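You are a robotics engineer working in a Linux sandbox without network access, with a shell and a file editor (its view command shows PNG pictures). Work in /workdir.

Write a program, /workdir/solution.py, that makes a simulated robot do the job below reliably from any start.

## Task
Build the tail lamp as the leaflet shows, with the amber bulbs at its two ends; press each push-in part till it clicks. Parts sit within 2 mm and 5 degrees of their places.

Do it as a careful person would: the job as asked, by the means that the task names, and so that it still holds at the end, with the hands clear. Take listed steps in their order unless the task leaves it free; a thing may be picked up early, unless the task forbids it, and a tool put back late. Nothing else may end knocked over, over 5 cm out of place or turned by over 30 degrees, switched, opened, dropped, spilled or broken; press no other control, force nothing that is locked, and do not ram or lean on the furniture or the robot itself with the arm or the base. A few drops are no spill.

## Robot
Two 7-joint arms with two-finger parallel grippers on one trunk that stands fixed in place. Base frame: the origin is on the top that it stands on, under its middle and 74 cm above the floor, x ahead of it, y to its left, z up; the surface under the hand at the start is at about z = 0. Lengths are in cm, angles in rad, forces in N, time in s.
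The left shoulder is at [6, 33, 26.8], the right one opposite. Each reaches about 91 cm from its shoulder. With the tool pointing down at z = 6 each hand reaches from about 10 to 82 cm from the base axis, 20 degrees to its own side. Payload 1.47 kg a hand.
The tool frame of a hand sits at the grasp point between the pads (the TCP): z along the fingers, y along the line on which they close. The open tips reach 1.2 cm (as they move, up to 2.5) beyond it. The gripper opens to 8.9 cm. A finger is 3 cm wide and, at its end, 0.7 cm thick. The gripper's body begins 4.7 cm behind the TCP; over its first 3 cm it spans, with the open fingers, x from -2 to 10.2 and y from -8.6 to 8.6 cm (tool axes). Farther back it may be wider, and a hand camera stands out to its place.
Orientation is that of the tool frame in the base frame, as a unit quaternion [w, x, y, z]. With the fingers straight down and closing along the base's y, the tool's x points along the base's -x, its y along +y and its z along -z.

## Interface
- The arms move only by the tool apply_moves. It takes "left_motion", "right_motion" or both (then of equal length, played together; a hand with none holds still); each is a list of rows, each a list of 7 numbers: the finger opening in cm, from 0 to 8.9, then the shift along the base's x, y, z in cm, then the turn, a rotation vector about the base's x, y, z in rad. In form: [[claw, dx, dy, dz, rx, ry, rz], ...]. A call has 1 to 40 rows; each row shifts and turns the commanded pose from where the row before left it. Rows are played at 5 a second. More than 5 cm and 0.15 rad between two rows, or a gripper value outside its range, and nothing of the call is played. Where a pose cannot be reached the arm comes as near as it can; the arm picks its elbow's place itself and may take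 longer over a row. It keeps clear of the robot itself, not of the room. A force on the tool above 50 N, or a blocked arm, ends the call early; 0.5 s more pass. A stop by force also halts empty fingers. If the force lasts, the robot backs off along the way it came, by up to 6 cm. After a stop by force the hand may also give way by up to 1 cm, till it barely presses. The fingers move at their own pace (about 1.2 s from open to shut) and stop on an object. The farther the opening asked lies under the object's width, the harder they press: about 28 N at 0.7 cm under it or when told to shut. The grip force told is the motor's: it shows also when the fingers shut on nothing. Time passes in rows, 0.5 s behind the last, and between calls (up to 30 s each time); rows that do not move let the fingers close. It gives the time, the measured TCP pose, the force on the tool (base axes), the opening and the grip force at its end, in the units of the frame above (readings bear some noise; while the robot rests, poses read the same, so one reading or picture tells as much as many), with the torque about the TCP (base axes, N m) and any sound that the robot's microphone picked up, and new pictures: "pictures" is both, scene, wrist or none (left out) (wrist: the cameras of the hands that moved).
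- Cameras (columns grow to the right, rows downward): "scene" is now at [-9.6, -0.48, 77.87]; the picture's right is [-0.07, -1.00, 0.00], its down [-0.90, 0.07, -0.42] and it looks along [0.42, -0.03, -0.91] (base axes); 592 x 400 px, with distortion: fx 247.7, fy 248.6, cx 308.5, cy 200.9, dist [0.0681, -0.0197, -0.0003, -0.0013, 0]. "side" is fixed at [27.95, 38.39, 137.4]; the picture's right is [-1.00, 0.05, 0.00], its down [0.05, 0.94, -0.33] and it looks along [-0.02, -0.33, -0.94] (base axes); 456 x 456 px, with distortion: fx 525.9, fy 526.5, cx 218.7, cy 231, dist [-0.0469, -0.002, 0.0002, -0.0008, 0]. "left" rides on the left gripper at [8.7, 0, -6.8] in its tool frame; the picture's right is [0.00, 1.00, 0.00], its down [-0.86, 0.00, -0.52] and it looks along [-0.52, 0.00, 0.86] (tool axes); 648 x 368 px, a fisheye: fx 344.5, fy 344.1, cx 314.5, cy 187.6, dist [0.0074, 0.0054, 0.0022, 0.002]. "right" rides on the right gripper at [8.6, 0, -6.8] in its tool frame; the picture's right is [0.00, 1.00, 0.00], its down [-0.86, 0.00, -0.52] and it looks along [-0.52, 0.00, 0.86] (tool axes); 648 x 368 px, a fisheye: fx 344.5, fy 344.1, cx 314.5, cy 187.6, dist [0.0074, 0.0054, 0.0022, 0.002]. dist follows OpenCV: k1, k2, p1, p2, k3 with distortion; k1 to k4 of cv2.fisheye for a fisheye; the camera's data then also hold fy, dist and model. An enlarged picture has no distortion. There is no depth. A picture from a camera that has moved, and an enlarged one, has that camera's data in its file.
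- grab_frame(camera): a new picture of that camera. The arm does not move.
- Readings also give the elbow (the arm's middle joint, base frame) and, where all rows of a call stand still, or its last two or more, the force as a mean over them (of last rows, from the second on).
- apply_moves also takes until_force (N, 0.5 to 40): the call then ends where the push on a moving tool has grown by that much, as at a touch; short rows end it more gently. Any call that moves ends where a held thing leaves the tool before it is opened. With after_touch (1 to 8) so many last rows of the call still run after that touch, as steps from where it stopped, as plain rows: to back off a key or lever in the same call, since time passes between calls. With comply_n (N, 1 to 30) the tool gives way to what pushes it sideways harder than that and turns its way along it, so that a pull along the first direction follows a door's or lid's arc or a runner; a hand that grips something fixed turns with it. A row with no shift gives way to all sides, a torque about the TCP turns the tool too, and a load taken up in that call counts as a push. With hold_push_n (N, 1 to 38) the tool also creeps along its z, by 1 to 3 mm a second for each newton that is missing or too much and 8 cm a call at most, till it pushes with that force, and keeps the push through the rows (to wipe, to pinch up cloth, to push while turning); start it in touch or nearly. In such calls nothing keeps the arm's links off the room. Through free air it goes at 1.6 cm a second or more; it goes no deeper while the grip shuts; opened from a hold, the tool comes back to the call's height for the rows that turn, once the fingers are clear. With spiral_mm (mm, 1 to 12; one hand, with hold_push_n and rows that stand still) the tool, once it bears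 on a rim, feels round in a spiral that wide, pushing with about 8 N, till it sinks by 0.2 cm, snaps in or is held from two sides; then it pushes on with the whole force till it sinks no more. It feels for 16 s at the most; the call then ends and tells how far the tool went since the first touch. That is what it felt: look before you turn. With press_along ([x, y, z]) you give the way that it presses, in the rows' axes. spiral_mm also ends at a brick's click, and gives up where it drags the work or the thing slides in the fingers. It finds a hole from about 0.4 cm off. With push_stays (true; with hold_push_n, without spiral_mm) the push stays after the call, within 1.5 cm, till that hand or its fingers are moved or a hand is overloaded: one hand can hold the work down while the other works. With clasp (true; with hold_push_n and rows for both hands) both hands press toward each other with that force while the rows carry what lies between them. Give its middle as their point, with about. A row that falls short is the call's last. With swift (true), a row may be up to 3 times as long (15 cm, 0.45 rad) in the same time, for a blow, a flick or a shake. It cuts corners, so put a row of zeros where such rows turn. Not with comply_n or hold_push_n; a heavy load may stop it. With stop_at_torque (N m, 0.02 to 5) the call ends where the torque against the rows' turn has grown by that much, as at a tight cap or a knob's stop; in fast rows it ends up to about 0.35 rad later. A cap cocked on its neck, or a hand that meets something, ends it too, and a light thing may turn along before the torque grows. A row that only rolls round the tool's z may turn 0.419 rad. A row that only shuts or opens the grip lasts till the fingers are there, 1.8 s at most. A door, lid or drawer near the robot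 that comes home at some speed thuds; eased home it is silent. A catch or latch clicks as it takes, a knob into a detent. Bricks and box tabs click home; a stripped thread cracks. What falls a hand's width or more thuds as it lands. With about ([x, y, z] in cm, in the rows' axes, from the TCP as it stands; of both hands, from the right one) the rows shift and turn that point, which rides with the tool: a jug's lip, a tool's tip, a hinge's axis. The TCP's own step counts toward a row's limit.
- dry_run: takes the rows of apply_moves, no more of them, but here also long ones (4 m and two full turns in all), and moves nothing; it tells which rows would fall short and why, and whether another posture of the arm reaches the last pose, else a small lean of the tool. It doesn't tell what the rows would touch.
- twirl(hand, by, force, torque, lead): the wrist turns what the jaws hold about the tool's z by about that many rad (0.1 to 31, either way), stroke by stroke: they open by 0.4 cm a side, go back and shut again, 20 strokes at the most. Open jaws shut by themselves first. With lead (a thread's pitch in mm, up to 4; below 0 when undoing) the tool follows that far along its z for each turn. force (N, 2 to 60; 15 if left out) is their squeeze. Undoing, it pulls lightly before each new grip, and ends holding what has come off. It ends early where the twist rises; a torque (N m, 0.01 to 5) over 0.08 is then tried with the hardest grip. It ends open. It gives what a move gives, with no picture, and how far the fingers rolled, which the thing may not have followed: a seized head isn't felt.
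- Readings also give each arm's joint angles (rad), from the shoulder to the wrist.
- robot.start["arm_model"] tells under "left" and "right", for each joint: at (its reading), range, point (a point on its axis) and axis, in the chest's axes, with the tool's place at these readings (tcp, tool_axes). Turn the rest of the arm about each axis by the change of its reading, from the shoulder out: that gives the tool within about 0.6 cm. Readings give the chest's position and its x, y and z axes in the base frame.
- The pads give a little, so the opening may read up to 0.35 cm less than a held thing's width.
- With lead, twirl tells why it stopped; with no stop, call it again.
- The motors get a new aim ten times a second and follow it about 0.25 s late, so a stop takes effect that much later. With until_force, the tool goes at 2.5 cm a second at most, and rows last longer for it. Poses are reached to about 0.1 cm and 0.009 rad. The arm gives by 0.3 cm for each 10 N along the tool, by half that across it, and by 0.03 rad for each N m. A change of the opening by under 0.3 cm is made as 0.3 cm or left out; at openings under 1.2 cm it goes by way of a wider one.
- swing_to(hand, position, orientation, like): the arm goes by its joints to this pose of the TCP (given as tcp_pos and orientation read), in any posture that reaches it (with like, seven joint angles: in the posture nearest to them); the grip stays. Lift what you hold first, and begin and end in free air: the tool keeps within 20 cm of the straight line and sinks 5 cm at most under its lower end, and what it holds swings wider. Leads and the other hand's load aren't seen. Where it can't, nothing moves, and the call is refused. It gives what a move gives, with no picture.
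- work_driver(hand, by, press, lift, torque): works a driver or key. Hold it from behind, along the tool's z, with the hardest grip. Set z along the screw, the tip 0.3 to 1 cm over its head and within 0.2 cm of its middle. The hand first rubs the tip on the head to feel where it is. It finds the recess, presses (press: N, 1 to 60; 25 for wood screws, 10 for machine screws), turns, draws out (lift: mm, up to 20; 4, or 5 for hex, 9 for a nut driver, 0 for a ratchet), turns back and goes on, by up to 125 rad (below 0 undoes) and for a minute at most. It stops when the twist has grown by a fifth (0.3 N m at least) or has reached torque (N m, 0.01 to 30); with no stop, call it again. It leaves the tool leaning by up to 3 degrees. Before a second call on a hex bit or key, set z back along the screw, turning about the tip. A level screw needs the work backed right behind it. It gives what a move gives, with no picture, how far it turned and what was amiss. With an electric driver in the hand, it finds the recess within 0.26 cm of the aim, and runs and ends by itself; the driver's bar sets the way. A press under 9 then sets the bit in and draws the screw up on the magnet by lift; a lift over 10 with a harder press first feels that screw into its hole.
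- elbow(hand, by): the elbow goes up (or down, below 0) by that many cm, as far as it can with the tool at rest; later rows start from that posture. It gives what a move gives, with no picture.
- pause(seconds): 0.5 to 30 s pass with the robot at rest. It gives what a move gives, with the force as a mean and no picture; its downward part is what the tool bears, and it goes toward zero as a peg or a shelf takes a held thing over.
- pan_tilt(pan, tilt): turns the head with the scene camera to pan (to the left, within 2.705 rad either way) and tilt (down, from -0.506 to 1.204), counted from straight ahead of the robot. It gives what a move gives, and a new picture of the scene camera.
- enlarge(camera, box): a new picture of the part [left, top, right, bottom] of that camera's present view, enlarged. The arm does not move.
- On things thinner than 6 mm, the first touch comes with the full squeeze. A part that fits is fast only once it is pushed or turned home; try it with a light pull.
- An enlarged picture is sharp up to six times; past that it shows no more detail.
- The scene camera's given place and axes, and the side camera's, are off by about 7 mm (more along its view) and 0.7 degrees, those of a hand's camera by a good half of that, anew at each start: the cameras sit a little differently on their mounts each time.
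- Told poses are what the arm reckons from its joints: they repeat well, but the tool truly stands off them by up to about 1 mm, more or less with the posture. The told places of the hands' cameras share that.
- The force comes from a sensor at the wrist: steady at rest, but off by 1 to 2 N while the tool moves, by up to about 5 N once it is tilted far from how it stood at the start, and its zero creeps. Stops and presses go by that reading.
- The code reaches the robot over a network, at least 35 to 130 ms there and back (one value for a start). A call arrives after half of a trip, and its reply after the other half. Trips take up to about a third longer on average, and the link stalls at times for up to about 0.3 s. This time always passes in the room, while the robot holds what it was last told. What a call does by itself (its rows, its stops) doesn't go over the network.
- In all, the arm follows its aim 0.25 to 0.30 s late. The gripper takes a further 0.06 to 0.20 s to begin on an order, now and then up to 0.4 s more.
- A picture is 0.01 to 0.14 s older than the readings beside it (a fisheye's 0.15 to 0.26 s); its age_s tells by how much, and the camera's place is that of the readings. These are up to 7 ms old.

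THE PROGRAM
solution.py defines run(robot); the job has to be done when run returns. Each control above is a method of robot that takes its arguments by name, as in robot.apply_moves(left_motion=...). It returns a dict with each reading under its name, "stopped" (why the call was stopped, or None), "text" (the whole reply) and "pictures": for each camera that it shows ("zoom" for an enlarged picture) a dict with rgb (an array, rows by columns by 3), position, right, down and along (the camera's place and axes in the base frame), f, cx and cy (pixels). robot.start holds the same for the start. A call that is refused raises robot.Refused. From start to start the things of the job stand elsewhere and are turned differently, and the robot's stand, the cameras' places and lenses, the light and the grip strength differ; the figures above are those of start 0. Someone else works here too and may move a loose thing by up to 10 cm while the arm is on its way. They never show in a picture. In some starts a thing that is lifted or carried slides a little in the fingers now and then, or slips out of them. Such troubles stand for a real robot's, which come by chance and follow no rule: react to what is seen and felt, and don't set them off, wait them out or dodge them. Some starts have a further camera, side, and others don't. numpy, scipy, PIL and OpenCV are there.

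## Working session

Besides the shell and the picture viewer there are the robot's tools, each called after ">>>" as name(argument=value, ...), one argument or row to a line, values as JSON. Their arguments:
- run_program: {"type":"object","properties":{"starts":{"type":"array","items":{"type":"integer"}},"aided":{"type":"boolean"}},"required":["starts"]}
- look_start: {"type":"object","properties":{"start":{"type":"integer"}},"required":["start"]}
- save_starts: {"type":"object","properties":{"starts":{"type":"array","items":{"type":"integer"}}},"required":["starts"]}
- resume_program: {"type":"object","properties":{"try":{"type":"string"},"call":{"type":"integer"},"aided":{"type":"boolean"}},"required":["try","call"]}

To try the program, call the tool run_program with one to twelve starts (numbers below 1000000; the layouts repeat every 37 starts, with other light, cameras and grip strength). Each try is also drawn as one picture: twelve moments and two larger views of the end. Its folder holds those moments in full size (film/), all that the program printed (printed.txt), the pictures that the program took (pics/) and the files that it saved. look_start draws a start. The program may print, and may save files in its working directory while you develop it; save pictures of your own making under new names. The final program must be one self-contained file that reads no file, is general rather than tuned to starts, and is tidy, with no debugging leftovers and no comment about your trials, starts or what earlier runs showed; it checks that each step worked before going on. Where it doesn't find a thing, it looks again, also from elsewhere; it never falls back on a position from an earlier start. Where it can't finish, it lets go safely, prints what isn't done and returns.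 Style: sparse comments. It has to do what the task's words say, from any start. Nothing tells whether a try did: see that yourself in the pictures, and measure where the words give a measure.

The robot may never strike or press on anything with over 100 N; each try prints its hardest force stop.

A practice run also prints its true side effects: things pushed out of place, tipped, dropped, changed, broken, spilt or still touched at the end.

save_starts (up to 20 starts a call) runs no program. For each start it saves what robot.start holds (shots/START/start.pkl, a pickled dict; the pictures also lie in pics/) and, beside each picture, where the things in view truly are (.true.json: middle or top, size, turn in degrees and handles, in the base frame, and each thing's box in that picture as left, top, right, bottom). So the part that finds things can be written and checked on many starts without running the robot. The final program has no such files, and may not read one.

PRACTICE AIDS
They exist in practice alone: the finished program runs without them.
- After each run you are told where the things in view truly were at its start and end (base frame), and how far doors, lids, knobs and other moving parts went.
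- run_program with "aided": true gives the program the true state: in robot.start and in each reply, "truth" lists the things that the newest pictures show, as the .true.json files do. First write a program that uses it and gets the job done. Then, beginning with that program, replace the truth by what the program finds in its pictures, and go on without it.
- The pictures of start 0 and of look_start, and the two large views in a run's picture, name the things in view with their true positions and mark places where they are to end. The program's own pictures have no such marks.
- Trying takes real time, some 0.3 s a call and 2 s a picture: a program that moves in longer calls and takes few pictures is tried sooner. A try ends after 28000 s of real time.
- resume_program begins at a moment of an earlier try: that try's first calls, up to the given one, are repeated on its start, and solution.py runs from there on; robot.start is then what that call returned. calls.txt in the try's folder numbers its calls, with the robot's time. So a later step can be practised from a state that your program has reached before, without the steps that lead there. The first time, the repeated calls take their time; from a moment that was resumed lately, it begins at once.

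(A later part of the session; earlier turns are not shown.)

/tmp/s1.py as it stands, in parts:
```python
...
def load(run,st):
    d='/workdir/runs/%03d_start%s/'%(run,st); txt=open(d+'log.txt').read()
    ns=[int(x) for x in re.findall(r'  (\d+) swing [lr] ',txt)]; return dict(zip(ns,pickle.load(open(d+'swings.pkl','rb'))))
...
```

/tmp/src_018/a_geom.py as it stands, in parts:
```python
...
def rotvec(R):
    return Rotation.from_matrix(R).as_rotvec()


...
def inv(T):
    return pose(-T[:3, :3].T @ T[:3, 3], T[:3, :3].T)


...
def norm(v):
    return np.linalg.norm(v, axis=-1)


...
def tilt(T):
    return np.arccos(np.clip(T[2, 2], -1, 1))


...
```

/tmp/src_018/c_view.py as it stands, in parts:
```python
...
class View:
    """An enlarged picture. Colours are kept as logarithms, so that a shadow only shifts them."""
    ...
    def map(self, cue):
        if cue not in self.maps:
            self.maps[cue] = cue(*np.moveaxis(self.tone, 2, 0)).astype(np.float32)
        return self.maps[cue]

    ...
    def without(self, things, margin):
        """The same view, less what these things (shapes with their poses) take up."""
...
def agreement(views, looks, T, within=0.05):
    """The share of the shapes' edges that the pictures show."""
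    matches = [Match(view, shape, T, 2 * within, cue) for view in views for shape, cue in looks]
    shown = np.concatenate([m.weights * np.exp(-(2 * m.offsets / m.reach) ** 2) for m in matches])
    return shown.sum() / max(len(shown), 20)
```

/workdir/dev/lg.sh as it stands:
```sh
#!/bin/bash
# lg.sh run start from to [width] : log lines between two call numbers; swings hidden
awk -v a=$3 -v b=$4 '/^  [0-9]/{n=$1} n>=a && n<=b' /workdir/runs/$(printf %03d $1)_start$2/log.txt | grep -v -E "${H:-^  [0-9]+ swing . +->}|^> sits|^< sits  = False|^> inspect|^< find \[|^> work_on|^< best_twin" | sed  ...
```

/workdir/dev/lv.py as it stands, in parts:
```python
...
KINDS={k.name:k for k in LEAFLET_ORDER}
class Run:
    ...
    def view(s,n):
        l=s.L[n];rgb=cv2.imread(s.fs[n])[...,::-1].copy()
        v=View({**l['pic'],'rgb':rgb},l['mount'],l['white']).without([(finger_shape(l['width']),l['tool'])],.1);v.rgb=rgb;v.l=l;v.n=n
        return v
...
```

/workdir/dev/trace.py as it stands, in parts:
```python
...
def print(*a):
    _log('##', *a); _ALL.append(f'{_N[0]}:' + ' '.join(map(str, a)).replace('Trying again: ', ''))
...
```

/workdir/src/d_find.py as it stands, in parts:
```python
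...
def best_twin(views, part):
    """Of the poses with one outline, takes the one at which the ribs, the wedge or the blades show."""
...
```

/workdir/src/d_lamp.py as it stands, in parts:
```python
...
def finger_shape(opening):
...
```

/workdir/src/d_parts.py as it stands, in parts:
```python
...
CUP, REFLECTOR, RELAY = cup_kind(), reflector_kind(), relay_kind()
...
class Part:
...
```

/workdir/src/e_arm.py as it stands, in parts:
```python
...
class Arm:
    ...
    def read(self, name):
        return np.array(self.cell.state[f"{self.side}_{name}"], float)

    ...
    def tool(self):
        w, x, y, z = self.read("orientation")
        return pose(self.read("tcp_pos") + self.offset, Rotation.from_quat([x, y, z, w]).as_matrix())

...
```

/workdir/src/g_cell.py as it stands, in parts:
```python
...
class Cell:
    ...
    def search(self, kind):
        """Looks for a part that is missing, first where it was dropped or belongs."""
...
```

View /workdir/pics/m.png

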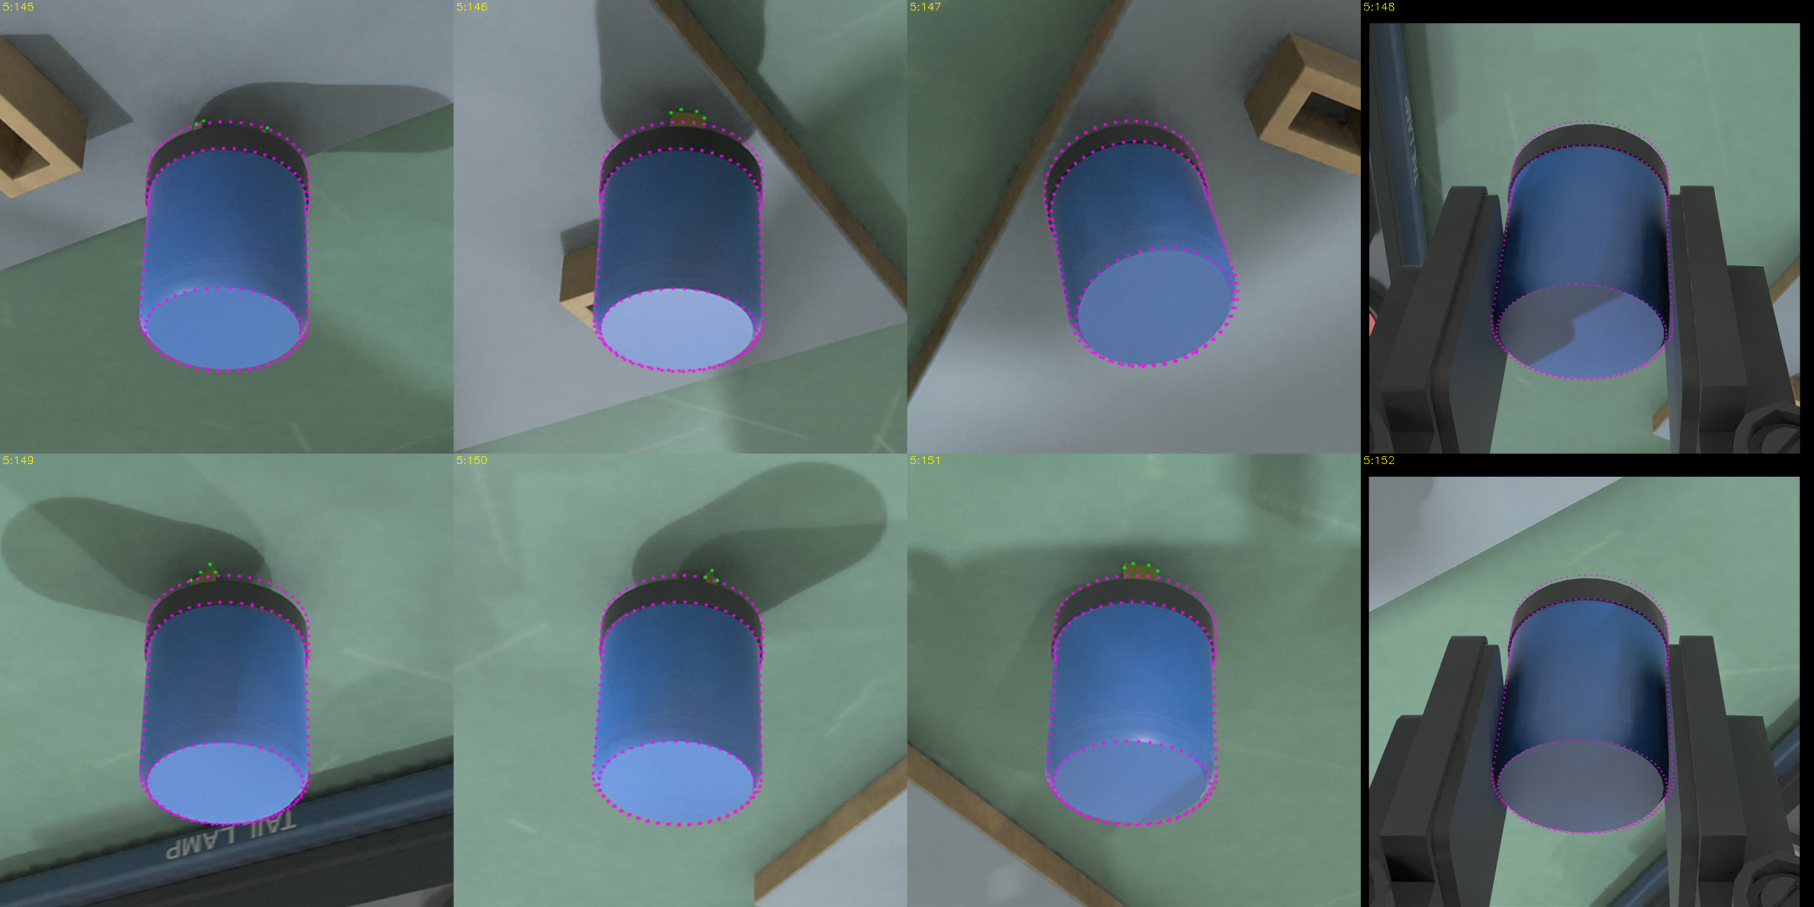

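```bash
cd /workdir && cat > /tmp/t5.py <<'EOF'
import sys
sys.argv=['x']
exec(open('/workdir/dev/lv.py').read())
for run,starts in ((23,(2,5,8,11,13,14,15,17,18,19,10)),(22,(0,3,7,9,12,16))):
  for s in starts:
    R=Run(run,s);o=[];b=[]
    for n,l in enumerate(R.L):
        if l.get('tag','').startswith('study_hold') and l['fits'] and l['held'] and (l['held'][0]=='relay' or 'bulb' in l['held'][0]):
            k=KINDS[l['held'][0]];p=Part(k,l['tool']@l['held'][1]);v=R.view(n)
            q=Part(k,l['fits'][0][1]);sc=best_twin([v],q)
            d=np.degrees(rotvec((inv(p.pose)@q.pose)[:3,:3])[2]);d=(d+90)%180-90
            (o if k is RELAY else b).append(f"p{180-np.degrees(tilt(l['held'][1])):.0f}:{sc:.2f}/{d:.0f}" if k is RELAY else f"{sc:.2f}/{d:.0f}")
    print(run,s,' '.join(o[:4]),'| bulbs',' '.join(b[:6]))
EOF
python /tmp/t5.py
```

```text
23 2 p10:0.00/-45 p10:0.02/10 p10:0.00/70 | bulbs 0.86/-1 1.03/1 1.04/-1 1.28/-1 1.15/-0
23 5 p10:0.07/40 p10:0.00/-55 p10:0.00/-75 p10:0.00/45 | bulbs 1.24/2 1.01/1 1.22/1 1.35/0 0.80/-2
23 8 p10:0.11/35 p10:0.05/35 p10:0.07/20 p10:0.03/-20 | bulbs 0.81/-1 0.77/13 0.99/-5 0.90/-1 0.80/-14
23 11 p30:0.73/2 | bulbs 0.83/-2 1.01/-2 0.90/-0 1.28/2 0.78/-3
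23 13 p30:0.39/1 | bulbs 1.04/1 0.94/-9 1.19/0 1.09/-1 0.96/2
23 14 p10:0.11/45 p10:0.00/60 p10:0.00/5 | bulbs 1.08/-0 0.85/-0 1.25/3 0.83/0 0.50/17 1.01/-4
23 15 p10:0.00/-70 p10:0.07/-40 | bulbs 0.87/-1 1.16/-0 1.05/2 0.91/1 0.94/-2 1.11/3
23 17 p10:0.01/0 | bulbs 1.01/0 0.72/-8 1.04/0 1.14/-1 0.97/15
23 18 p20:0.35/-0 | bulbs 1.04/1 1.16/-0 1.16/-0 1.19/-0 0.90/-5
23 19 p10:0.12/0 | bulbs 0.77/-1 0.99/1 1.19/-0 0.88/6 1.02/3
23 10 p30:0.65/4 | bulbs 0.84/-1 0.98/-1 0.87/-1 0.96/-1
22 0 p20:0.69/1 | bulbs 0.80/-1 1.00/1 1.09/11 1.30/-1 1.18/-4
22 3 p50:0.00/0 | bulbs 0.82/-0 1.12/4 0.90/2 1.15/-1 1.01/-11
22 7 p20:0.48/1 | bulbs 0.83/-1 1.13/1 1.08/-1 0.27/44 1.00/-4
22 9 p30:0.57/-2 | bulbs 0.89/0 0.84/2 0.91/-0 1.15/2 0.87/-0
22 12 p20:0.62/-1 p40:0.19/56 p50:0.56/0 | bulbs 0.84/0 1.10/-2 0.58/-9 0.62/-2 0.89/-1
22 16 p40:0.63/-4 p20:0.75/6 | bulbs 1.02/-0 1.17/1 1.18/-1 0.70/-1
```

```bash
cd /workdir && sh dev/lg.sh 23 10 222 262 190 | head -60; sh dev/lg.sh 23 10 262 454 190 | grep -E "inspect|set_down|pick|##" | cut -c1-150
```

```text
< inspect = [left [V55 V56 V57]] <amber bulb [24.79 9.7 0.95] t89 y64 s0.49>
< direct <amber bulb [24.79 9.7 0.95] t89 y64 s0.49> {[20.08 -5.44 2.9 ] t0 y-177} = None
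< direct <amber bulb [24.79 9.7 0.95] t89 y64 s0.49> {[20.08 -5.44 2.9 ] t0 y-177} = None
> restage left <amber bulb [24.79 9.7 0.95] t89 y64 s0.49> {[9.36 0 2.9 ] t0 y0}
< direct <amber bulb [17.7 8.85 1.9 ] t0 y1 s1.00> {[20.08 -5.44 2.9 ] t0 y-177} = [1.15 {[0 0 4.61] t180 y180} 1.96 {[20.08 -5.44 2.7 ] t0 y-177}] pitch -0 tip [0 0 2.1] pick tilt 0
> pick left <amber bulb [24.79 9.7 0.95] t89 y64 s0.49> {[-2.48 0.04 2.87] t120 y-1} 1.96
 227 l [0 0 0] -> [22.93 10.58 12.18] t0 F[-0.1 -0.1 0 ] w2.59 g0 
 229 l [0.27 0.46 -8.15]  -> [23.7 9.55 3.44] t32 F[-0.3 0.1 -0.3] w2.59 g0 
 230 l [0 0 0] -> [23.69 9.55 3.44] t32 F[-0.3 -0.1 -0.1] w1.96 g20 
 231 l [0 0 8.36] -> [23.65 9.63 11.78] t32 F[0 -0.1 -0.1] w1.96 g20 
> set_down left {[15.22 8.85 2.87] t120 y-0}
 232 swing_to REFUSED it found no way there; nothing moved
 234 swing_to REFUSED it found no way there; nothing moved
 237 l [0 0 -8.55]  -> [15.21 8.8 2.74] t60 F[-0.2 -0.5 0.7] w1.96 g20 STOP touch 
 238 l [0 0 0] -> [15.21 8.8 2.74] t60 F[-0.2 0.1 -0.4] w2.95 g0 
 239 l [0 0 7.9] -> [15.21 8.85 10.61] t60 F[-0.2 0 -0.6] w2.95 g0 
< restage = True
< work_on = False
 240 l [0 0 0] -> [15.22 8.86 10.6 ] t60 F[-0.2 0.1 -0.6] w8.87 g0 
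## Trying again: there is no good view of a place.
## Trying again: there is no good view of a place.
 241 swing_to REFUSED it found no way there; nothing moved
 242 swing_to REFUSED it found no way there; nothing moved
 243 l [1.99 1.79 6.58] -> [17.2 10.64 17.21] t63 F[-0.4 0.2 -0.7] w8.87 g0 
 244 swing_to REFUSED it found no way there; nothing moved
 246 swing_to REFUSED it found no way there; nothing moved
 247 l [-0.95 0.92 1.54] -> [16.13 12.8 21.19] t57 F[-0.2 0.1 -0.4] w8.87 g0 
< inspect = [left [V58 V59 V60]] <amber bulb [17.86 8.88 1.9 ] t0 y5 s1.00>
< direct <amber bulb [17.86 8.88 1.9 ] t0 y5 s1.00> {[20.08 -5.44 2.9 ] t0 y-177} = [1.15 {[0 0 4.61] t180 y89} 1.96 {[20.08 -5.44 2.7 ] t0 y-177}] pitch -0 tip [0 0 2.1] pick tilt 0
< direct <amber bulb [17.86 8.88 1.9 ] t0 y5 s1.00> {[20.08 -5.44 2.9 ] t0 y-177} = [1.00 {[0 0 4.61] t180 y89} 1.96 {[20.08 -5.44 2.7 ] t0 y-177}] pitch -0 tip [0 0 2.1] pick tilt 0
> pick right <amber bulb [17.86 8.88 1.9 ] t0 y5 s1.00> {[0 0 4.61] t180 y89} 1.96
 258 r [0 0 0] -> [26.06 -33.02 54.3 ] t0 F[0.3 -0.2 0 ] w2.68 g0 
 262 r [0 0 -5.9]  -> [17.86 8.92 4.66] t1 F[0.3 -0.2 -0.1] w2.68 g0 
< inspect = [left [V63 V64 V65]] <clear bulb [26.21 28.16 2.84] t0 y0 s0.61>
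> pick left <clear bulb [26.21 28.16 2.84] t0 y0 s0.61> {[0.23 0.1 4.72] t170 y-157} 1.96
< inspect = [left [V68 V69 V70]] <clear bulb [28.75 33.67 3.04] t1 y90 s0.58>
< direct <clear bulb [28.75 33.67 3.04] t1 y90 s0.58> {[26.6 -5.05 2.9 ] t0 y-177} = [1.42 {[0 0 4.61] t180 y7} 1.96 {[26.6 -5.05 2.7 ] t0 y-177}] pit
> pick left <clear bulb [28.75 33.67 3.04] t1 y90 s0.58> {[0 0 4.61] t180 y7} 1.96
< inspect = [left [V73 V74 V75]] <small bulb [30.63 13.7 0.59] t90 y-6 s0.60>
> pick left <small bulb [30.63 13.7 0.59] t90 y-6 s0.60> {[1.2 1.72 1.68] t90 y55} 1.12
> set_down left {[31.43 9.24 2.66] t180 y30}
< inspect = [left [V76 V77 V78]] <small bulb [31.89 9.4 0.5 ] t90 y121 s1.00>
> pick left <small bulb [31.89 9.4 0.5 ] t90 y121 s1.00> {[-1.23 -1.82 1.48] t90 y-124} 1.12
> set_down left {[24.52 9.45 2.76] t180 y-0}
< inspect = [left [V79 V80 V81]] <small bulb [24.8 9.4 0.56] t89 y91 s1.00>
< direct <small bulb [31.8 9.45 1.25] t0 y130 s1.00> {[29.12 0.5 2.9 ] t0 y-177} = [0.94 {[0 0 3.66] t180 y180} 1.12 {[29.12 0.5 2.7 ] t0 y-177}] pitc
> pick left <small bulb [24.8 9.4 0.56] t89 y91 s1.00> {[-1.35 -1.61 3.11] t150 y-130} 1.12
> set_down left {[33.9 9.45 3.11] t150 y-0}
< inspect = [left [V82 V83 V84]] <small bulb [30.59 8.89 0.52] t91 y121 s1.00>
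> pick left <small bulb [30.59 8.89 0.52] t91 y121 s1.00> {[-0.15 -2.19 1.48] t90 y-94} 1.12
> set_down left {[24.64 9.25 2.76] t180 y60}
< inspect = [left [V85 V86 V87]] <small bulb [24.67 9.52 0.6 ] t85 y151 s1.00>
> pick left <small bulb [24.67 9.52 0.6 ] t85 y151 s1.00> {[-0.96 -1.98 1.48] t90 y-116} 1.12
> set_down left {[24.98 9.45 2.76] t180 y-180}
< inspect = [left [V88 V89 V90]] <small bulb [24.78 9.04 0.51] t90 y92 s1.00>
> pick left <small bulb [24.78 9.04 0.51] t90 y92 s1.00> {[1.8 1.26 1.48] t90 y35} 1.12
> set_down left {[38.74 9.5 2.76] t180 y-60}
## GAVE UP
```

```bash
cd /workdir && ls runs/023_start10/film | head -20; sh dev/lg.sh 23 10 368 392 190 | head -50
```

```text
00_0s.png
01_64s.png
02_109s.png
03_185s.png
04_301s.png
05_432s.png
06_672s.png
07_878s.png
08_1079s.png
09_1332s.png
10_1557s.png
11_1888s.png
< inspect = [left [V79 V80 V81]] <small bulb [24.8 9.4 0.56] t89 y91 s1.00>
< direct <small bulb [24.8 9.4 0.56] t89 y91 s1.00> {[29.12 0.5 2.9 ] t0 y-177} = None
< direct <small bulb [24.8 9.4 0.56] t89 y91 s1.00> {[29.12 0.5 2.9 ] t0 y-177} = None
> restage left <small bulb [24.8 9.4 0.56] t89 y91 s1.00> {[0 -5.34 2.9 ] t0 y0}
< direct <small bulb [31.8 9.45 1.25] t0 y130 s1.00> {[29.12 0.5 2.9 ] t0 y-177} = [0.94 {[0 0 3.66] t180 y180} 1.12 {[29.12 0.5 2.7 ] t0 y-177}] pitch -0 tip [0 0 1.16] pick tilt 0
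> pick left <small bulb [24.8 9.4 0.56] t89 y91 s1.00> {[-1.35 -1.61 3.11] t150 y-130} 1.12
 375 l [0 0 0] -> [23.19 8.46 11.08] t0 F[0 -0.5 0.1] w1.84 g0 
 378 swing_to REFUSED it found no way there; nothing moved
 380 swing_to REFUSED it found no way there; nothing moved
 382 swing_to REFUSED it found no way there; nothing moved
 384 swing_to REFUSED it found no way there; nothing moved
 385 l [-0.39 -3.78 -0.28] -> [36.42 20.28 17.07] t97 F[0.5 0.3 -0.6] w1.84 g0 
 387 l [0 0 -7.97]  -> [23 9.37 2.7 ] t59 F[0.2 -0.1 -0.7] w1.84 g0 
 388 l [0 0 0] -> [23 9.37 2.71] t59 F[0.3 -0.1 -0.4] w1.12 g21 
 389 l [0 0 8.27] -> [22.94 9.41 10.96] t59 F[0.1 -0.1 -0.3] w1.12 g21 
> set_down left {[33.9 9.45 3.11] t150 y-0}
```

View /workdir/runs/023_start10/film.png

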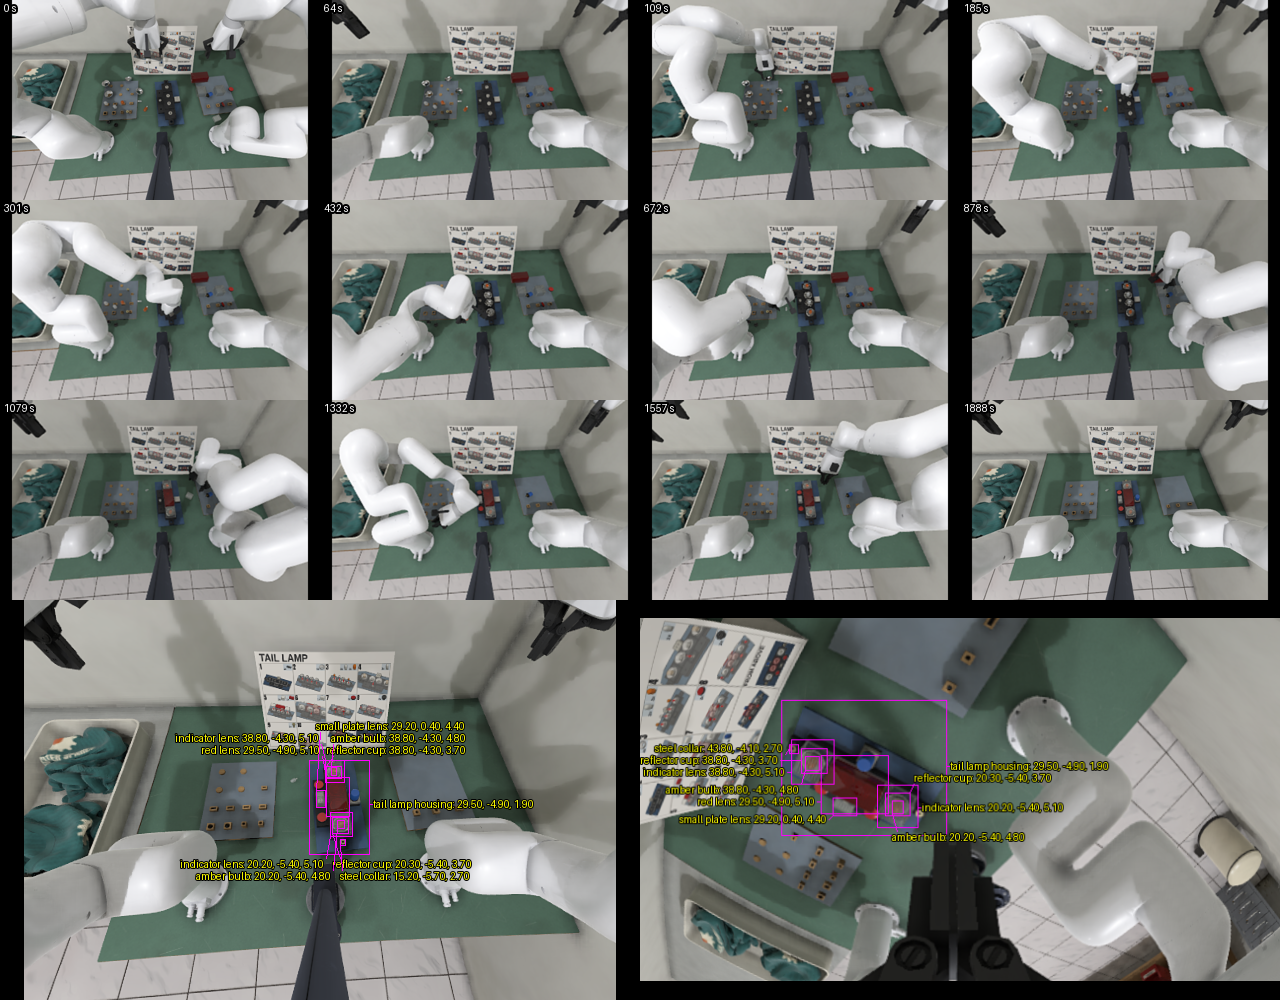

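```bash
cd /workdir && cat > dev/stag.py <<'EOF'
# outcomes of restaging: kind, tilt before > tilt meant : tilt found
import re,glob,sys,collections,numpy as np
rows=collections.defaultdict(list)
for f in sorted(sum([glob.glob('/workdir/runs/%03d_start*/log.txt'%int(r)) for r in sys.argv[1].split(',')],[])):
    L=open(f).read().split('\n');s=f.split('start')[1][:-8]
    for i,l in enumerate(L):
        m=re.match(r'> restage \w+ <([a-z ]+) \[(.*?)\] t(\d+)',l)
        if not m: continue
        meant=pt=None;out='';n=''
        for k in L[i+1:i+90]:
            if k.startswith('< restage  = False') or k.startswith('> make_room'): out='NOPLAN';break
            if k.startswith('##'): out='!'+k[17:45];break
            d=re.match(r'< direct <.*?\] t(\d+)',k)
            if d and pt is None: meant=d[1]
            d=re.match(r'  (\d+) apply.* t(\d+) F.*STOP',k)
            if d: pt=d[2];n=d[1]
            d=re.match(r'< inspect .*<([a-z ]+) \[(.*?)\] t(\d+)',k)
            if d: out=d[3] if d[1]==m[1] else '?';break
        rows[m[1]].append(f'{s}:{n} {m[3]}>{meant}:{out}')
for k,v in rows.items(): print(k,'|',' | '.join(v))
EOF
python dev/stag.py 23; python dev/stag.py 18,22 | grep bulb | cut -c1-900
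```

```text
amber bulb | 10:237 89>0:!there is no good view of a p | 14:253 91>0:1 | 5:239 87>90:88 | 5:261 88>0:0 | 6:244 89>90:90 | 6: 90>None:NOPLAN | 6:274 88>0:91 | 6: 91>None:NOPLAN | 6:355 89>0:0
small bulb | 10:343 90>90:90 | 10:362 90>90:89 | 10:394 89>0:91 | 10:414 91>90:85 | 10:433 85>90:90 | 10:452 90>90:! | 14:384 142>90:89 | 14:404 89>90:87 | 14:425 87>0:0
small lens | 10: 89>90:91 | 13: 87>90:89 | 18: 89>90:88 | 2:441 18>0:2
grommet | 10:675 2>0:180 | 10: 180>100:!the arm did not get where it | 10:727 177>100:2 | 10:779 90>67:65 | 10:799 65>0:1 | 15:513 1>0:2 | 6:666 3>0:2
steel collar | 10: 0>None:NOPLAN | 15:666 76>0:0 | 17:645 76>76:76 | 19:645 77>76:75 | 5: 0>None:NOPLAN | 6:305 1>None:? | 8: 74>None:NOPLAN | 8: 75>None:NOPLAN | 8: 75>None:NOPLAN | 8: 77>None:NOPLAN | 8: 74>None:NOPLAN
clear bulb | 11:302 90>90:2 | 11: 90>0:!there is no free way for the | 17:283 91>0:3
relay | 18:784 92>90:91 | 18:805 91>0:2 | 2:743 92>90:91 | 2: 91>0:!there is no free way for the | 2:772 91>0:0
round reflector | 2:486 53>37:1
clear bulb | 1:369 180>90:91 | 1:391 91>90:91 | 1: 90>None:NOPLAN | 12:327 89>90:90 | 16:244 1>None:? | 0:317 131>90:90 | 0:338 90>0:0 | 12: 87>None:NOPLAN | 12: 92>None:NOPLAN | 12: 87>None:NOPLAN | 12: 92>None:NOPLAN | 12: 100>None:NOPLAN | 16:242 2>None:? | 16:379 179>90:90 | 16:401 90>0:177 | 16:423 177>90:88 | 16:445 88>0:177 | 16:466 177>90:90 | 16:488 90>0:! | 16: 90>None:!the arm stopped: stopped (ri | 7: 81>None:NOPLAN | 7: 93>None:NOPLAN | 7: 23>None:NOPLAN | 7: 29>None:NOPLAN | 7: 36>None:NOPLAN
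amber bulb | 16: 88>None:NOPLAN | 16:267 88>90:90 | 3:240 88>90:87 | 4:244 88>90:90 | 1:243 90>0:1 | 10:237 88>90:90 | 10:260 90>90:90 | 10:283 90>90:90 | 10:306 90>90:90 | 10:329 90>90:89 | 10:352 89>90:! | 16: 90>None:NOPLAN | 16:265 86>90:91 | 16:285 91>90:89 | 16:305 89>0:0 | 3:240 90>0:1
small bulb | 10:443 89>90:90 | 10:462 90>90:90 | 10:481 90>90:90 | 10:500 90>90:90 | 10:519 90>90:89 | 10:538 89>90:!
```

```bash
cd /workdir && sh dev/lg.sh 23 8 700 772 170 | grep -v -E "^ [0-9]+ (l|r) \[0 0 0\] ->" | head -60
```

```text
< inspect = [left [V135 V136 V137]] <steel collar [32.05 36.56 2.03] t3 y0 s0.55>
< direct <steel collar [32.05 36.56 2.03] t3 y0 s0.55> {[36.96 -10.24 1.6 ] t0 y-89} = [2.13 {[0.2 0.35 3.98] t180 y60} 1.60 {[36.96 -10.24 2.02] t0 y-149}] pitch -0 tip 
> pick left <steel collar [32.05 36.56 2.03] t3 y0 s0.55> {[0.2 0.35 3.98] t180 y60} 1.60
 706 l [0 0 -6.3]  -> [32.19 36.81 4.89] t3 F[0.1 -0.6 -0.2] w2.31 g0 
 708 l [0 0 7.75] -> [32.22 36.84 12.69] t3 F[-0.1 -0.8 -0.4] w1.61 g18 
< find_held V138 = <steel collar [-0.43 0.07 3.05] t176 y60 s0.82> moved [-0.02 0.07 0.2 ] [0 -0.06 0 ]
> insert left {[14.4 0 1.6] t0 y0}
> line_up left {[14.4 0 1.6] t0 y0} 0
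< find_held V139 = <steel collar [-0.43 0.07 3.05] t176 y60 s0.82> moved [0 0 0] [0 0 0]
< refit_housing [V139] = [{[36.88 4 0.02] t0 y-89} 0.63] moved [0.05 -0.16 0.02] -0.003
< line_up = [{[37.08 -10.63 5.79] t176 y-89} False]
 715 l [0.01 -0.29 -7.54]  -> [37.08 -10.67 7.29] t4 F[0.3 -0.9 0 ] w1.61 g18 STOP touch 
 716 l [0 0 0] hold_push_n=8 spiral_mm=3 -> [37.11 -10.72 6.78] t4 F[-2 -1.9 8.2] w1.56 g17 [0.03, 0.01, -0.51]
 717 l [0 0 0] hold_push_n=5 -> [37.12 -10.69 6.78] t4 F[-0.3 -2.8 4.7] w1.56 g17 
 719 l [0 0 4.72] -> [37.09 -10.4 11.09] t3 F[0.3 -1.1 -0.8] w2.16 g0 
< insert = False
> press left steel collar {[14.4 0 1.6] t0 y0}
 722 l [0 0 -5.55]  -> [37.01 -10.77 5.67] t0 F[0.5 -0.6 -0.2] w0.00 g22 
 723 l [0 0 5.55] -> [37.02 -10.81 11.3 ] t0 F[0.6 -0.8 -0.4] w0.00 g23 
< press = False
< work_on = False
< inspect = [left [V140 V141 V142]] <steel collar [31.94 -12.64 0.58] t74 y13 s1.00>
< direct <steel collar [31.94 -12.64 0.58] t74 y13 s1.00> {[37.02 -10.4 1.6 ] t0 y-89} = None
< direct <steel collar [31.94 -12.64 0.58] t74 y13 s1.00> {[37.02 -10.4 1.6 ] t0 y-89} = None
> restage left <steel collar [31.94 -12.64 0.58] t74 y13 s1.00> {[14.4 0 1.6] t0 y0}
< restage = False
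> make_room <steel collar [31.94 -12.64 0.58] t74 y13 s1.00>
< work_on = False
< inspect = [right [V143 V144 V145]] <steel collar [31.89 -12.71 0.63] t75 y13 s1.00>
< direct <steel collar [31.89 -12.71 0.63] t75 y13 s1.00> {[37.02 -10.4 1.6 ] t0 y-89} = None
< direct <steel collar [31.89 -12.71 0.63] t75 y13 s1.00> {[37.02 -10.4 1.6 ] t0 y-89} = None
> restage right <steel collar [31.89 -12.71 0.63] t75 y13 s1.00> {[14.4 0 1.6] t0 y0}
< restage = False
> make_room <steel collar [31.89 -12.71 0.63] t75 y13 s1.00>
## Trying again: the fingers find no way to the steel collar.
< inspect = [right [V146 V147 V148]] <steel collar [31.89 -12.69 0.66] t75 y14 s1.00>
< direct <steel collar [31.89 -12.69 0.66] t75 y14 s1.00> {[37.02 -10.4 1.6 ] t0 y-89} = None
< direct <steel collar [31.89 -12.69 0.66] t75 y14 s1.00> {[37.02 -10.4 1.6 ] t0 y-89} = None
> restage right <steel collar [31.89 -12.69 0.66] t75 y14 s1.00> {[14.4 0 1.6] t0 y0}
< restage = False
> make_room <steel collar [31.89 -12.69 0.66] t75 y14 s1.00>
< work_on = False
< inspect = [right [V149 V150 V151]] <steel collar [31.89 -12.7 0.65] t77 y15 s1.00>
< direct <steel collar [31.89 -12.7 0.65] t77 y15 s1.00> {[37.02 -10.4 1.6 ] t0 y-89} = None
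< direct <steel collar [31.89 -12.7 0.65] t77 y15 s1.00> {[37.02 -10.4 1.6 ] t0 y-89} = None
> restage right <steel collar [31.89 -12.7 0.65] t77 y15 s1.00> {[14.4 0 1.6] t0 y0}
< restage = False
> make_room <steel collar [31.89 -12.7 0.65] t77 y15 s1.00>
## Trying again: the fingers find no way to the steel collar.
< inspect = [right [V152 V153 V154]] <steel collar [31.89 -12.71 0.68] t74 y13 s1.00>
< direct <steel collar [31.89 -12.71 0.68] t74 y13 s1.00> {[37.02 -10.4 1.6 ] t0 y-89} = None
< direct <steel collar [31.89 -12.71 0.68] t74 y13 s1.00> {[37.02 -10.4 1.6 ] t0 y-89} = None
> restage right <steel collar [31.89 -12.71 0.68] t74 y13 s1.00> {[14.4 0 1.6] t0 y0}
< restage = False
> make_room <steel collar [31.89 -12.71 0.68] t74 y13 s1.00>
< work_on = False
## GAVE UP
```

```bash
cd /workdir && python dev/lv.py 23 8:139,140,141 c=3 s=.7 && python dev/ins.py 23 collar grommet | tr '|' '\n' | paste -sd'|' | cut -c1-3000
```

```text
grommet | 10:752 t2F 0.30 P0.29 p p* | 10:823 t2F 0.19 P0.18 p* p | 11:618 t1F 0.79 0.46 P0.10 p p* | 11:652 t20F 0.86 0.14 P0.13 p p* | 13:602 t19F 0.86 0.23 P0.22 p p* | 13:640 t31F 0.84 0.08 P0.07 p p* | 14:744 t30F 0.85 0.74 0.88 0.86 0.85 0.84 0.83 0.79 0.84 0.85 0.85 | 14:800 t20F 0.43 P0.43 p p* | 15:543 t21F 0.23 P0.23 p* p | 15:605 t2F 0.18 P0.17 p p* | 17:551 t1F 0.11 P0.09 p p* | 17:584 t10F 0.81 0.08 P0.05 p p* | 18:633 t21F 0.78 0.18 P0.14 p* p | 18:673 t21T 0.33 P0.12 p p* | 19:535 t20F 0.84 0.18 P0.08 p p* | 19:570 t10F 0.77 0.79 0.83 0.15 P-0.03 p* p | 2:613 t19F 0.17 P0.14 p p* | 2:649 t10F 0.14 P0.12 p p* | 5:605 t20F 0.92 0.88 0.89 0.89 0.91 0.83 0.86 0.20 P0.18 | 5:659 t9F 0.13 P0.08 p p* | 6:692 t30F 1.51 1.57 X | 6:735 t2F 0.88 0.92 0.25 P0.24 p p* | 6:770 t2F 0.84 0.99 0.20 P0.19 p p* | 8:612 t17F 0.88 0.39 P0.36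 p p* | 8:648 t40F 0.92 0.20 P0.19 p p*|steel collar | 10:854 t9F 1.29 S(0.11)0.11 P0.10 p p | 10:896 t0F 1.48 S(0.19)0.15 P0.13 p p | 11:688 t19F 1.62 S(0.11)0.08 P0.08 p p | 11:733 t1F 0.13 P0.11 p p | 13:674 t8F 1.62 S(0.10)0.16 P0.15 p p | 13:710 t20F 1.48 S(0.10)0.07 P0.07 p p | 14:831 t1F 1.56 S(0.04)0.14 P0.13 p p | 14:872 t3F 1.72 S(0.04)1.18 X | 14:881 t1F 1.73 S(0.17)1.21 X | 14:913 t1F 1.58 S(0.12)0.98 P1.02 | 14:956 t15F 1.66 S(0.15)0.95 P0.96 | 14:1001 t11F 1.40 S(0.15)0.12 P0.09* p p | 15:637 t0F 1.47 S(0.04)0.23 P0.22 p p | 15:690 t0F 1.53 S(0.06)0.06 P0.05 p p | 17:617 t0F 1.46 S(0.18)0.15 P0.11 p p* | 17:700 t1F 1.53 S(0.07)0.07 P0.05 p p | 18:720 t0F 1.52 S(0.11)0.06 P0.06 p p | 18:753 t1F 0.13 P0.11 p p | 19:607 t1F 1.78 S(0.23)1.31 X | 19:616 t1F 1.04 S(0.02)-0.06 P-0.06 p p | 19:747 t0F 0.16 P0.15 p p | 2:680 t1F 1.75 S(0.23)1.01 P0.61 p p | 2:713 t1F 0.11 P0.10 p p | 5:692 t0F 0.14 P0.13 p p | 5:733 t1F 1.45 S(0.16)0.06 P0.05 p p | 6:806 t1F 0.12 P0.10 p p | 6:839 t21F 0.27 P0.24 p p | 8:683 t1F 1.60 S(0.17)-0.04 P-0.06 p p | 8:715 t4F 1.50 S(0.09)0.99 P0.99 FAIL
```

View /workdir/pics/m.png

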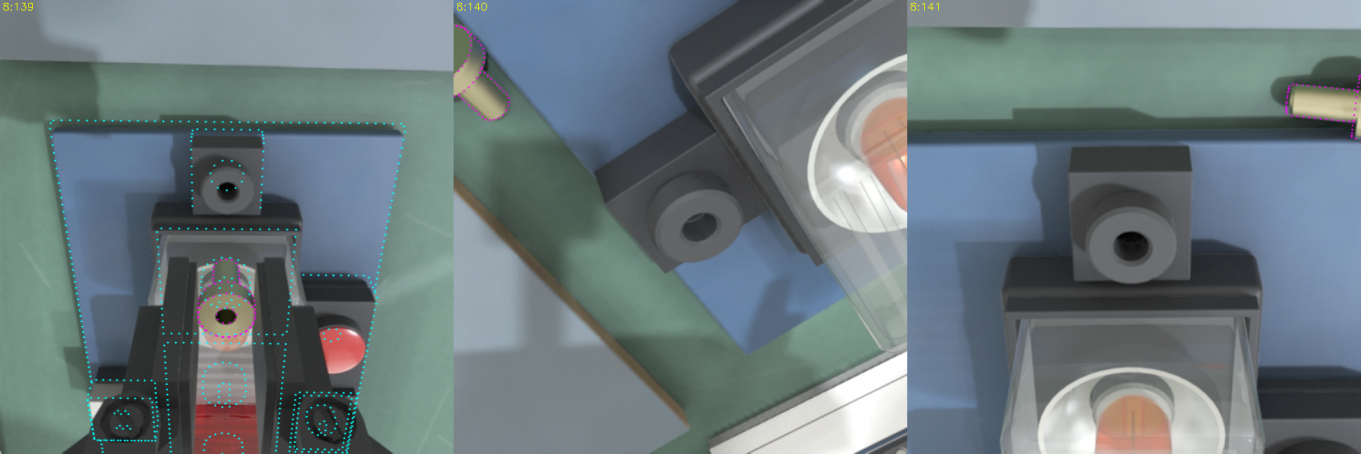

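```bash
cd /workdir && cat > /tmp/t6.py <<'EOF'
import sys
sys.argv=['x']
exec(open('/workdir/dev/lv.py').read())
from multiprocessing import Pool
src=open('/workdir/src/d_lamp.py').read()
def scaled(s):
    g=dict(globals()); 
    class S2(Shape):
        def __init__(self,solids,curves=(),hidden=(),**k):
            f=lambda L:[np.array(a)*(s,s,1) for a in L]
            super().__init__(f(solids),f(curves),f(hidden),**k)
    g['Shape']=S2; exec(src,g); return g
GS={s:scaled(s) for s in (1.0065,1,0.9935,0.987)}
def job(st):
    R=Run(23,st);out=f'{st}:'
    for cam in ('right','left'):
        ns=[n for n,l in enumerate(R.L) if l.get('tag','').startswith('look_round/get_bear') and l['cam']==cam][:4]
        out+=' |'
        for s,g in GS.items():
            views=[View({**R.L[n]['pic'],'rgb':cv2.imread(R.fs[n])[...,::-1].copy()}).without([(finger_shape(8.9),R.L[n]['tool'])],.8) for n in ns]
            m,T=g['calibrate'](views,R.L[ns[0]]['housing'])
            out+=f" {agreement(views,[(g['HOUSING'],None)],T):.3f}/{m[2,3]:+.2f}"
    return out
with Pool(8) as p:
    for o in p.map(job,(2,5,6,8,11,13,14,15,17,18,19,10)): print(o)
EOF
timeout 550 python /tmp/t6.py
```

```text
2: | 0.792/-0.16 0.785/+0.02 0.776/+0.20 0.766/+0.38 | 0.667/-1.11 0.662/-0.92 0.657/-0.74 0.651/-0.56
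5: | 0.776/-0.18 0.770/+0.00 0.764/+0.19 0.758/+0.37 | 0.787/+0.05 0.780/+0.23 0.773/+0.41 0.764/+0.59
6: | 0.701/+0.04 0.695/+0.20 0.689/+0.38 0.688/+0.55 | 0.782/-0.93 0.776/-0.74 0.768/-0.55 0.760/-0.36
8: | 0.783/+0.02 0.776/+0.20 0.768/+0.38 0.758/+0.56 | 0.574/-1.52 0.568/-1.31 0.562/-1.11 0.553/-0.93
11: | 0.791/-0.57 0.783/-0.39 0.775/-0.20 0.768/-0.02 | 0.738/-1.45 0.732/-1.26 0.725/-1.07 0.719/-0.88
13: | 0.658/+0.03 0.650/+0.21 0.645/+0.39 0.639/+0.57 | 0.755/-0.69 0.748/-0.51 0.742/-0.33 0.737/-0.14
14: | 0.735/+0.09 0.727/+0.27 0.721/+0.45 0.716/+0.63 | 0.707/-0.83 0.701/-0.64 0.696/-0.45 0.691/-0.27
15: | 0.796/-1.06 0.790/-0.87 0.782/-0.68 0.774/-0.49 | 0.772/-0.88 0.764/-0.70 0.756/-0.51 0.749/-0.33
17: | 0.616/-0.21 0.610/-0.03 0.603/+0.15 0.596/+0.34 | 0.684/-0.89 0.679/-0.70 0.672/-0.52 0.665/-0.34
18: | 0.730/-0.39 0.725/-0.21 0.719/-0.02 0.713/+0.16 | 0.802/-0.32 0.795/-0.14 0.788/+0.05 0.781/+0.23
19: | 0.592/-0.43 0.587/-0.24 0.573/-0.04 0.570/+0.11 | 0.672/+0.10 0.666/+0.28 0.660/+0.45 0.657/+0.64
10: | 0.714/-0.34 0.708/-0.16 0.699/+0.01 0.693/+0.19 | 0.727/+0.16 0.720/+0.34 0.710/+0.51 0.704/+0.69
```

```bash
cd /workdir && cat > dev/bias.py <<'EOF'
# where parts really went in, against where they were aimed: housing frame (outward x, y) and tool frame (x, y)
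import re,glob,sys,numpy as np,collections,pickle
rows=collections.defaultdict(list)
for f in sorted(sum([glob.glob('/workdir/runs/%03d_start*/log.txt'%int(r)) for r in sys.argv[1].split(',')],[])):
    L=open(f).read().split('\n'); kind=None; PK=pickle.load(open(f[:-3]+'pkl','rb'))
    for i,l in enumerate(L):
        m=re.match(r'< find_held V(\d+) = <([a-z ]+) \[',l)
        if m: kind=m[2]; V=int(m[1])
        m=re.match(r'> line_up (\w+) \{\[(.*?)\]',l)
        if m: seat=np.array(m[2].split(),float); side=m[1]
        m=re.match(r'< line_up += \[\{\[(.*?)\] t(\d+) y-?\d+\} (\w+)',l)
        if not m: continue
        T=np.array(m[1].split(),float); d=None; n=0
        for k in L[i+1:i+40]:
            if k.startswith('<') or k.startswith('>') or k.startswith('##'): break
            p=re.search(r'-> \[(.*?)\] t',k)
            if p and ('until_force' in k or 'spiral' in k): d=np.array(p[1].split(),float)-T; n+=1
        if d is None or d[2]>.5: continue
        H=PK[V]['housing'][:2,:2]; tool=PK[V]['tool']; ty=tool[:2,1]/np.linalg.norm(tool[:2,1]); tx=np.array([-ty[1],ty[0]])
        h=H.T@d[:2]; h[0]*=np.sign(seat[0]) or 1
        rows[kind+(' end' if abs(seat[0])>9 else '')].append((n>1,*h,tx@d[:2],ty@d[:2],side=='left'))
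for k,v in rows.items():
    v=np.array(v,float); s=v[v[:,0]>0]
    print(f'{k:20s} n{len(v):3d} searched {len(s):3d}', 'housing',s[:,1:3].mean(0).round(2),s[:,1:3].std(0).round(2),'tool',s[:,3:5].mean(0).round(2),s[:,3:5].std(0).round(2)) if len(s) else print(k,len(v))
EOF
python dev/bias.py 22,23
```

```text
reflector cup end    n 40 searched  10 housing [0.01 0.03] [0.15 0.09] tool [-0.14 -0.02] [0.08 0.08]
reflector cup        n 39 searched   6 housing [-0.01  0.06] [0.12 0.12] tool [-0.14  0.  ] [0.09 0.05]
amber bulb end       n 35 searched   3 housing [-0.04  0.  ] [0.11 0.02] tool [-0.06 -0.08] [0.01 0.06]
clear bulb           n 39 searched   7 housing [-0.05 -0.03] [0.18 0.1 ] tool [0.06 0.08] [0.12 0.15]
small bulb           n 19 searched   2 housing [ 0.05 -0.07] [0.05 0.01] tool [-0.03  0.03] [0.02 0.09]
indicator lens end   n 41 searched   7 housing [-0.01  0.01] [0.08 0.09] tool [-0.   -0.05] [0.08 0.09]
red lens             n 20 searched   7 housing [-0.3   0.04] [0.47 0.08] tool [-0.11 -0.01] [0.54 0.08]
round reflector      n 39 searched  12 housing [-0.01  0.05] [0.07 0.12] tool [-0.09 -0.02] [0.1  0.06]
grommet end          n 35 searched  19 housing [-0.07  0.01] [0.28 0.03] tool [-0.15 -0.02] [0.23 0.09]
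steel collar end     n 36 searched  21 housing [-0.03 -0.01] [0.12 0.07] tool [-0.03  0.02] [0.1  0.09]
relay                n 13 searched  13 housing [-0.03 -0.02] [0.14 0.21] tool [-0.01 -0.03] [0.23 0.12]
small lens           n 19 searched   3 housing [ 0.05 -0.  ] [0.04 0.2 ] tool [ 0.   -0.05] [0.2  0.04]
```

```bash
cd /workdir; python dev/ins.py 18 bulb | tr '|' '\n' | grep -v -E " t([0-9]|1[0-2])[TF]" | paste -sd'|' | cut -c1-900; for s in 2 11 17 18 19 10; do grep -B4 -E "^## .*(did not get where|no free way)" runs/023_start$s/log.txt | grep -v "^<\|^>" | cut -c1-130 | sed -E 's/F\[.*//'; done
```

```text
amber bulb | 16:318 t13F 0.66 S(0.42)0.19 P0.16 p* | 4:272 t30F 0.21 P0.20 p* |clear bulb | 1:442 t30F 0.81 S(0.17)1.15 X | 12:354 t20F 0.19 P0.17 p* | 16:351 t29F 0.80 S(0.55)0.84 X |small bulb 
  390 apply r [0. 0. 0.]  -> [ 49.75 -23.34  18.31] t0 
  391 swing r   -> [ 47.34 -27.04  11.17] t0 
## Trying again: the arm did not get where it should.
--
  754 apply r [0. 0. 0.]  -> [ 25.35 -13.61  12.01] t23 
## Trying again: there is no free way for the arm.
  354 apply l [-0.   -0.   -7.87] until_force=3.5 -> [16.55 10.04  2.86] t61 
  355 apply l [0. 0. 0.]  -> [16.55 10.04  2.85] t61 
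  356 apply l [0.  0.  8.5]  -> [16.6  10.06 11.33] t61 
## Trying again: there is no free way for the arm.
--
  709 apply l [0. 0. 0.]  -> [45.61 27.84 11.83] t0 
  710 swing l   -> [49.61 26.14 16.61] t8 
  711 swing l   -> [52.01 24.69 17.98] t16 
## Trying again: the arm did not get where it should.
  672 swing r   -> [24.45  8.09 17.96] t41 
  673 swing_to REFUSED it found no way there; nothing moved
  673 swing r   -> [24.45  8.09 17.96] t41 
  674 apply r [-2.58  0.16 -3.6 ]  -> [22.72  8.22 15.67] t42 
## Trying again: the arm did not get where it should.
  694 apply l [0. 0. 0.]  -> [47.36 35.17 12.63] t0 
  695 swing l   -> [47.2  33.67 11.15] t0 
## Trying again: the arm did not get where it should.
  716 swing l   -> [16.03  2.38 14.  ] t23 
  717 swing_to REFUSED it found no way there; nothing moved
  717 swing l   -> [16.03  2.38 14.  ] t23 
  718 apply l [ 2.33  3.15 -1.96]  -> [18.42  5.52 12.03] t30 
## Trying again: the arm did not get where it should.
  694 swing_to REFUSED it found no way there; nothing moved
  694 swing l   -> [15.94 25.59 12.22] t60 
  695 apply l [-0.04  0.59  4.95]  -> [15.95 25.58 12.21] t60 
## Trying again: the arm did not get where it should.
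--
  696 swing_to REFUSED it found no way there; nothing moved
  696 swing l   -> [15.95 25.58 12.21] t60 
  697 apply l [-0.04  0.62  4.95]  -> [15.94 25.58 12.21] t60 
## Putting a part down: the arm did not get where it should.
```

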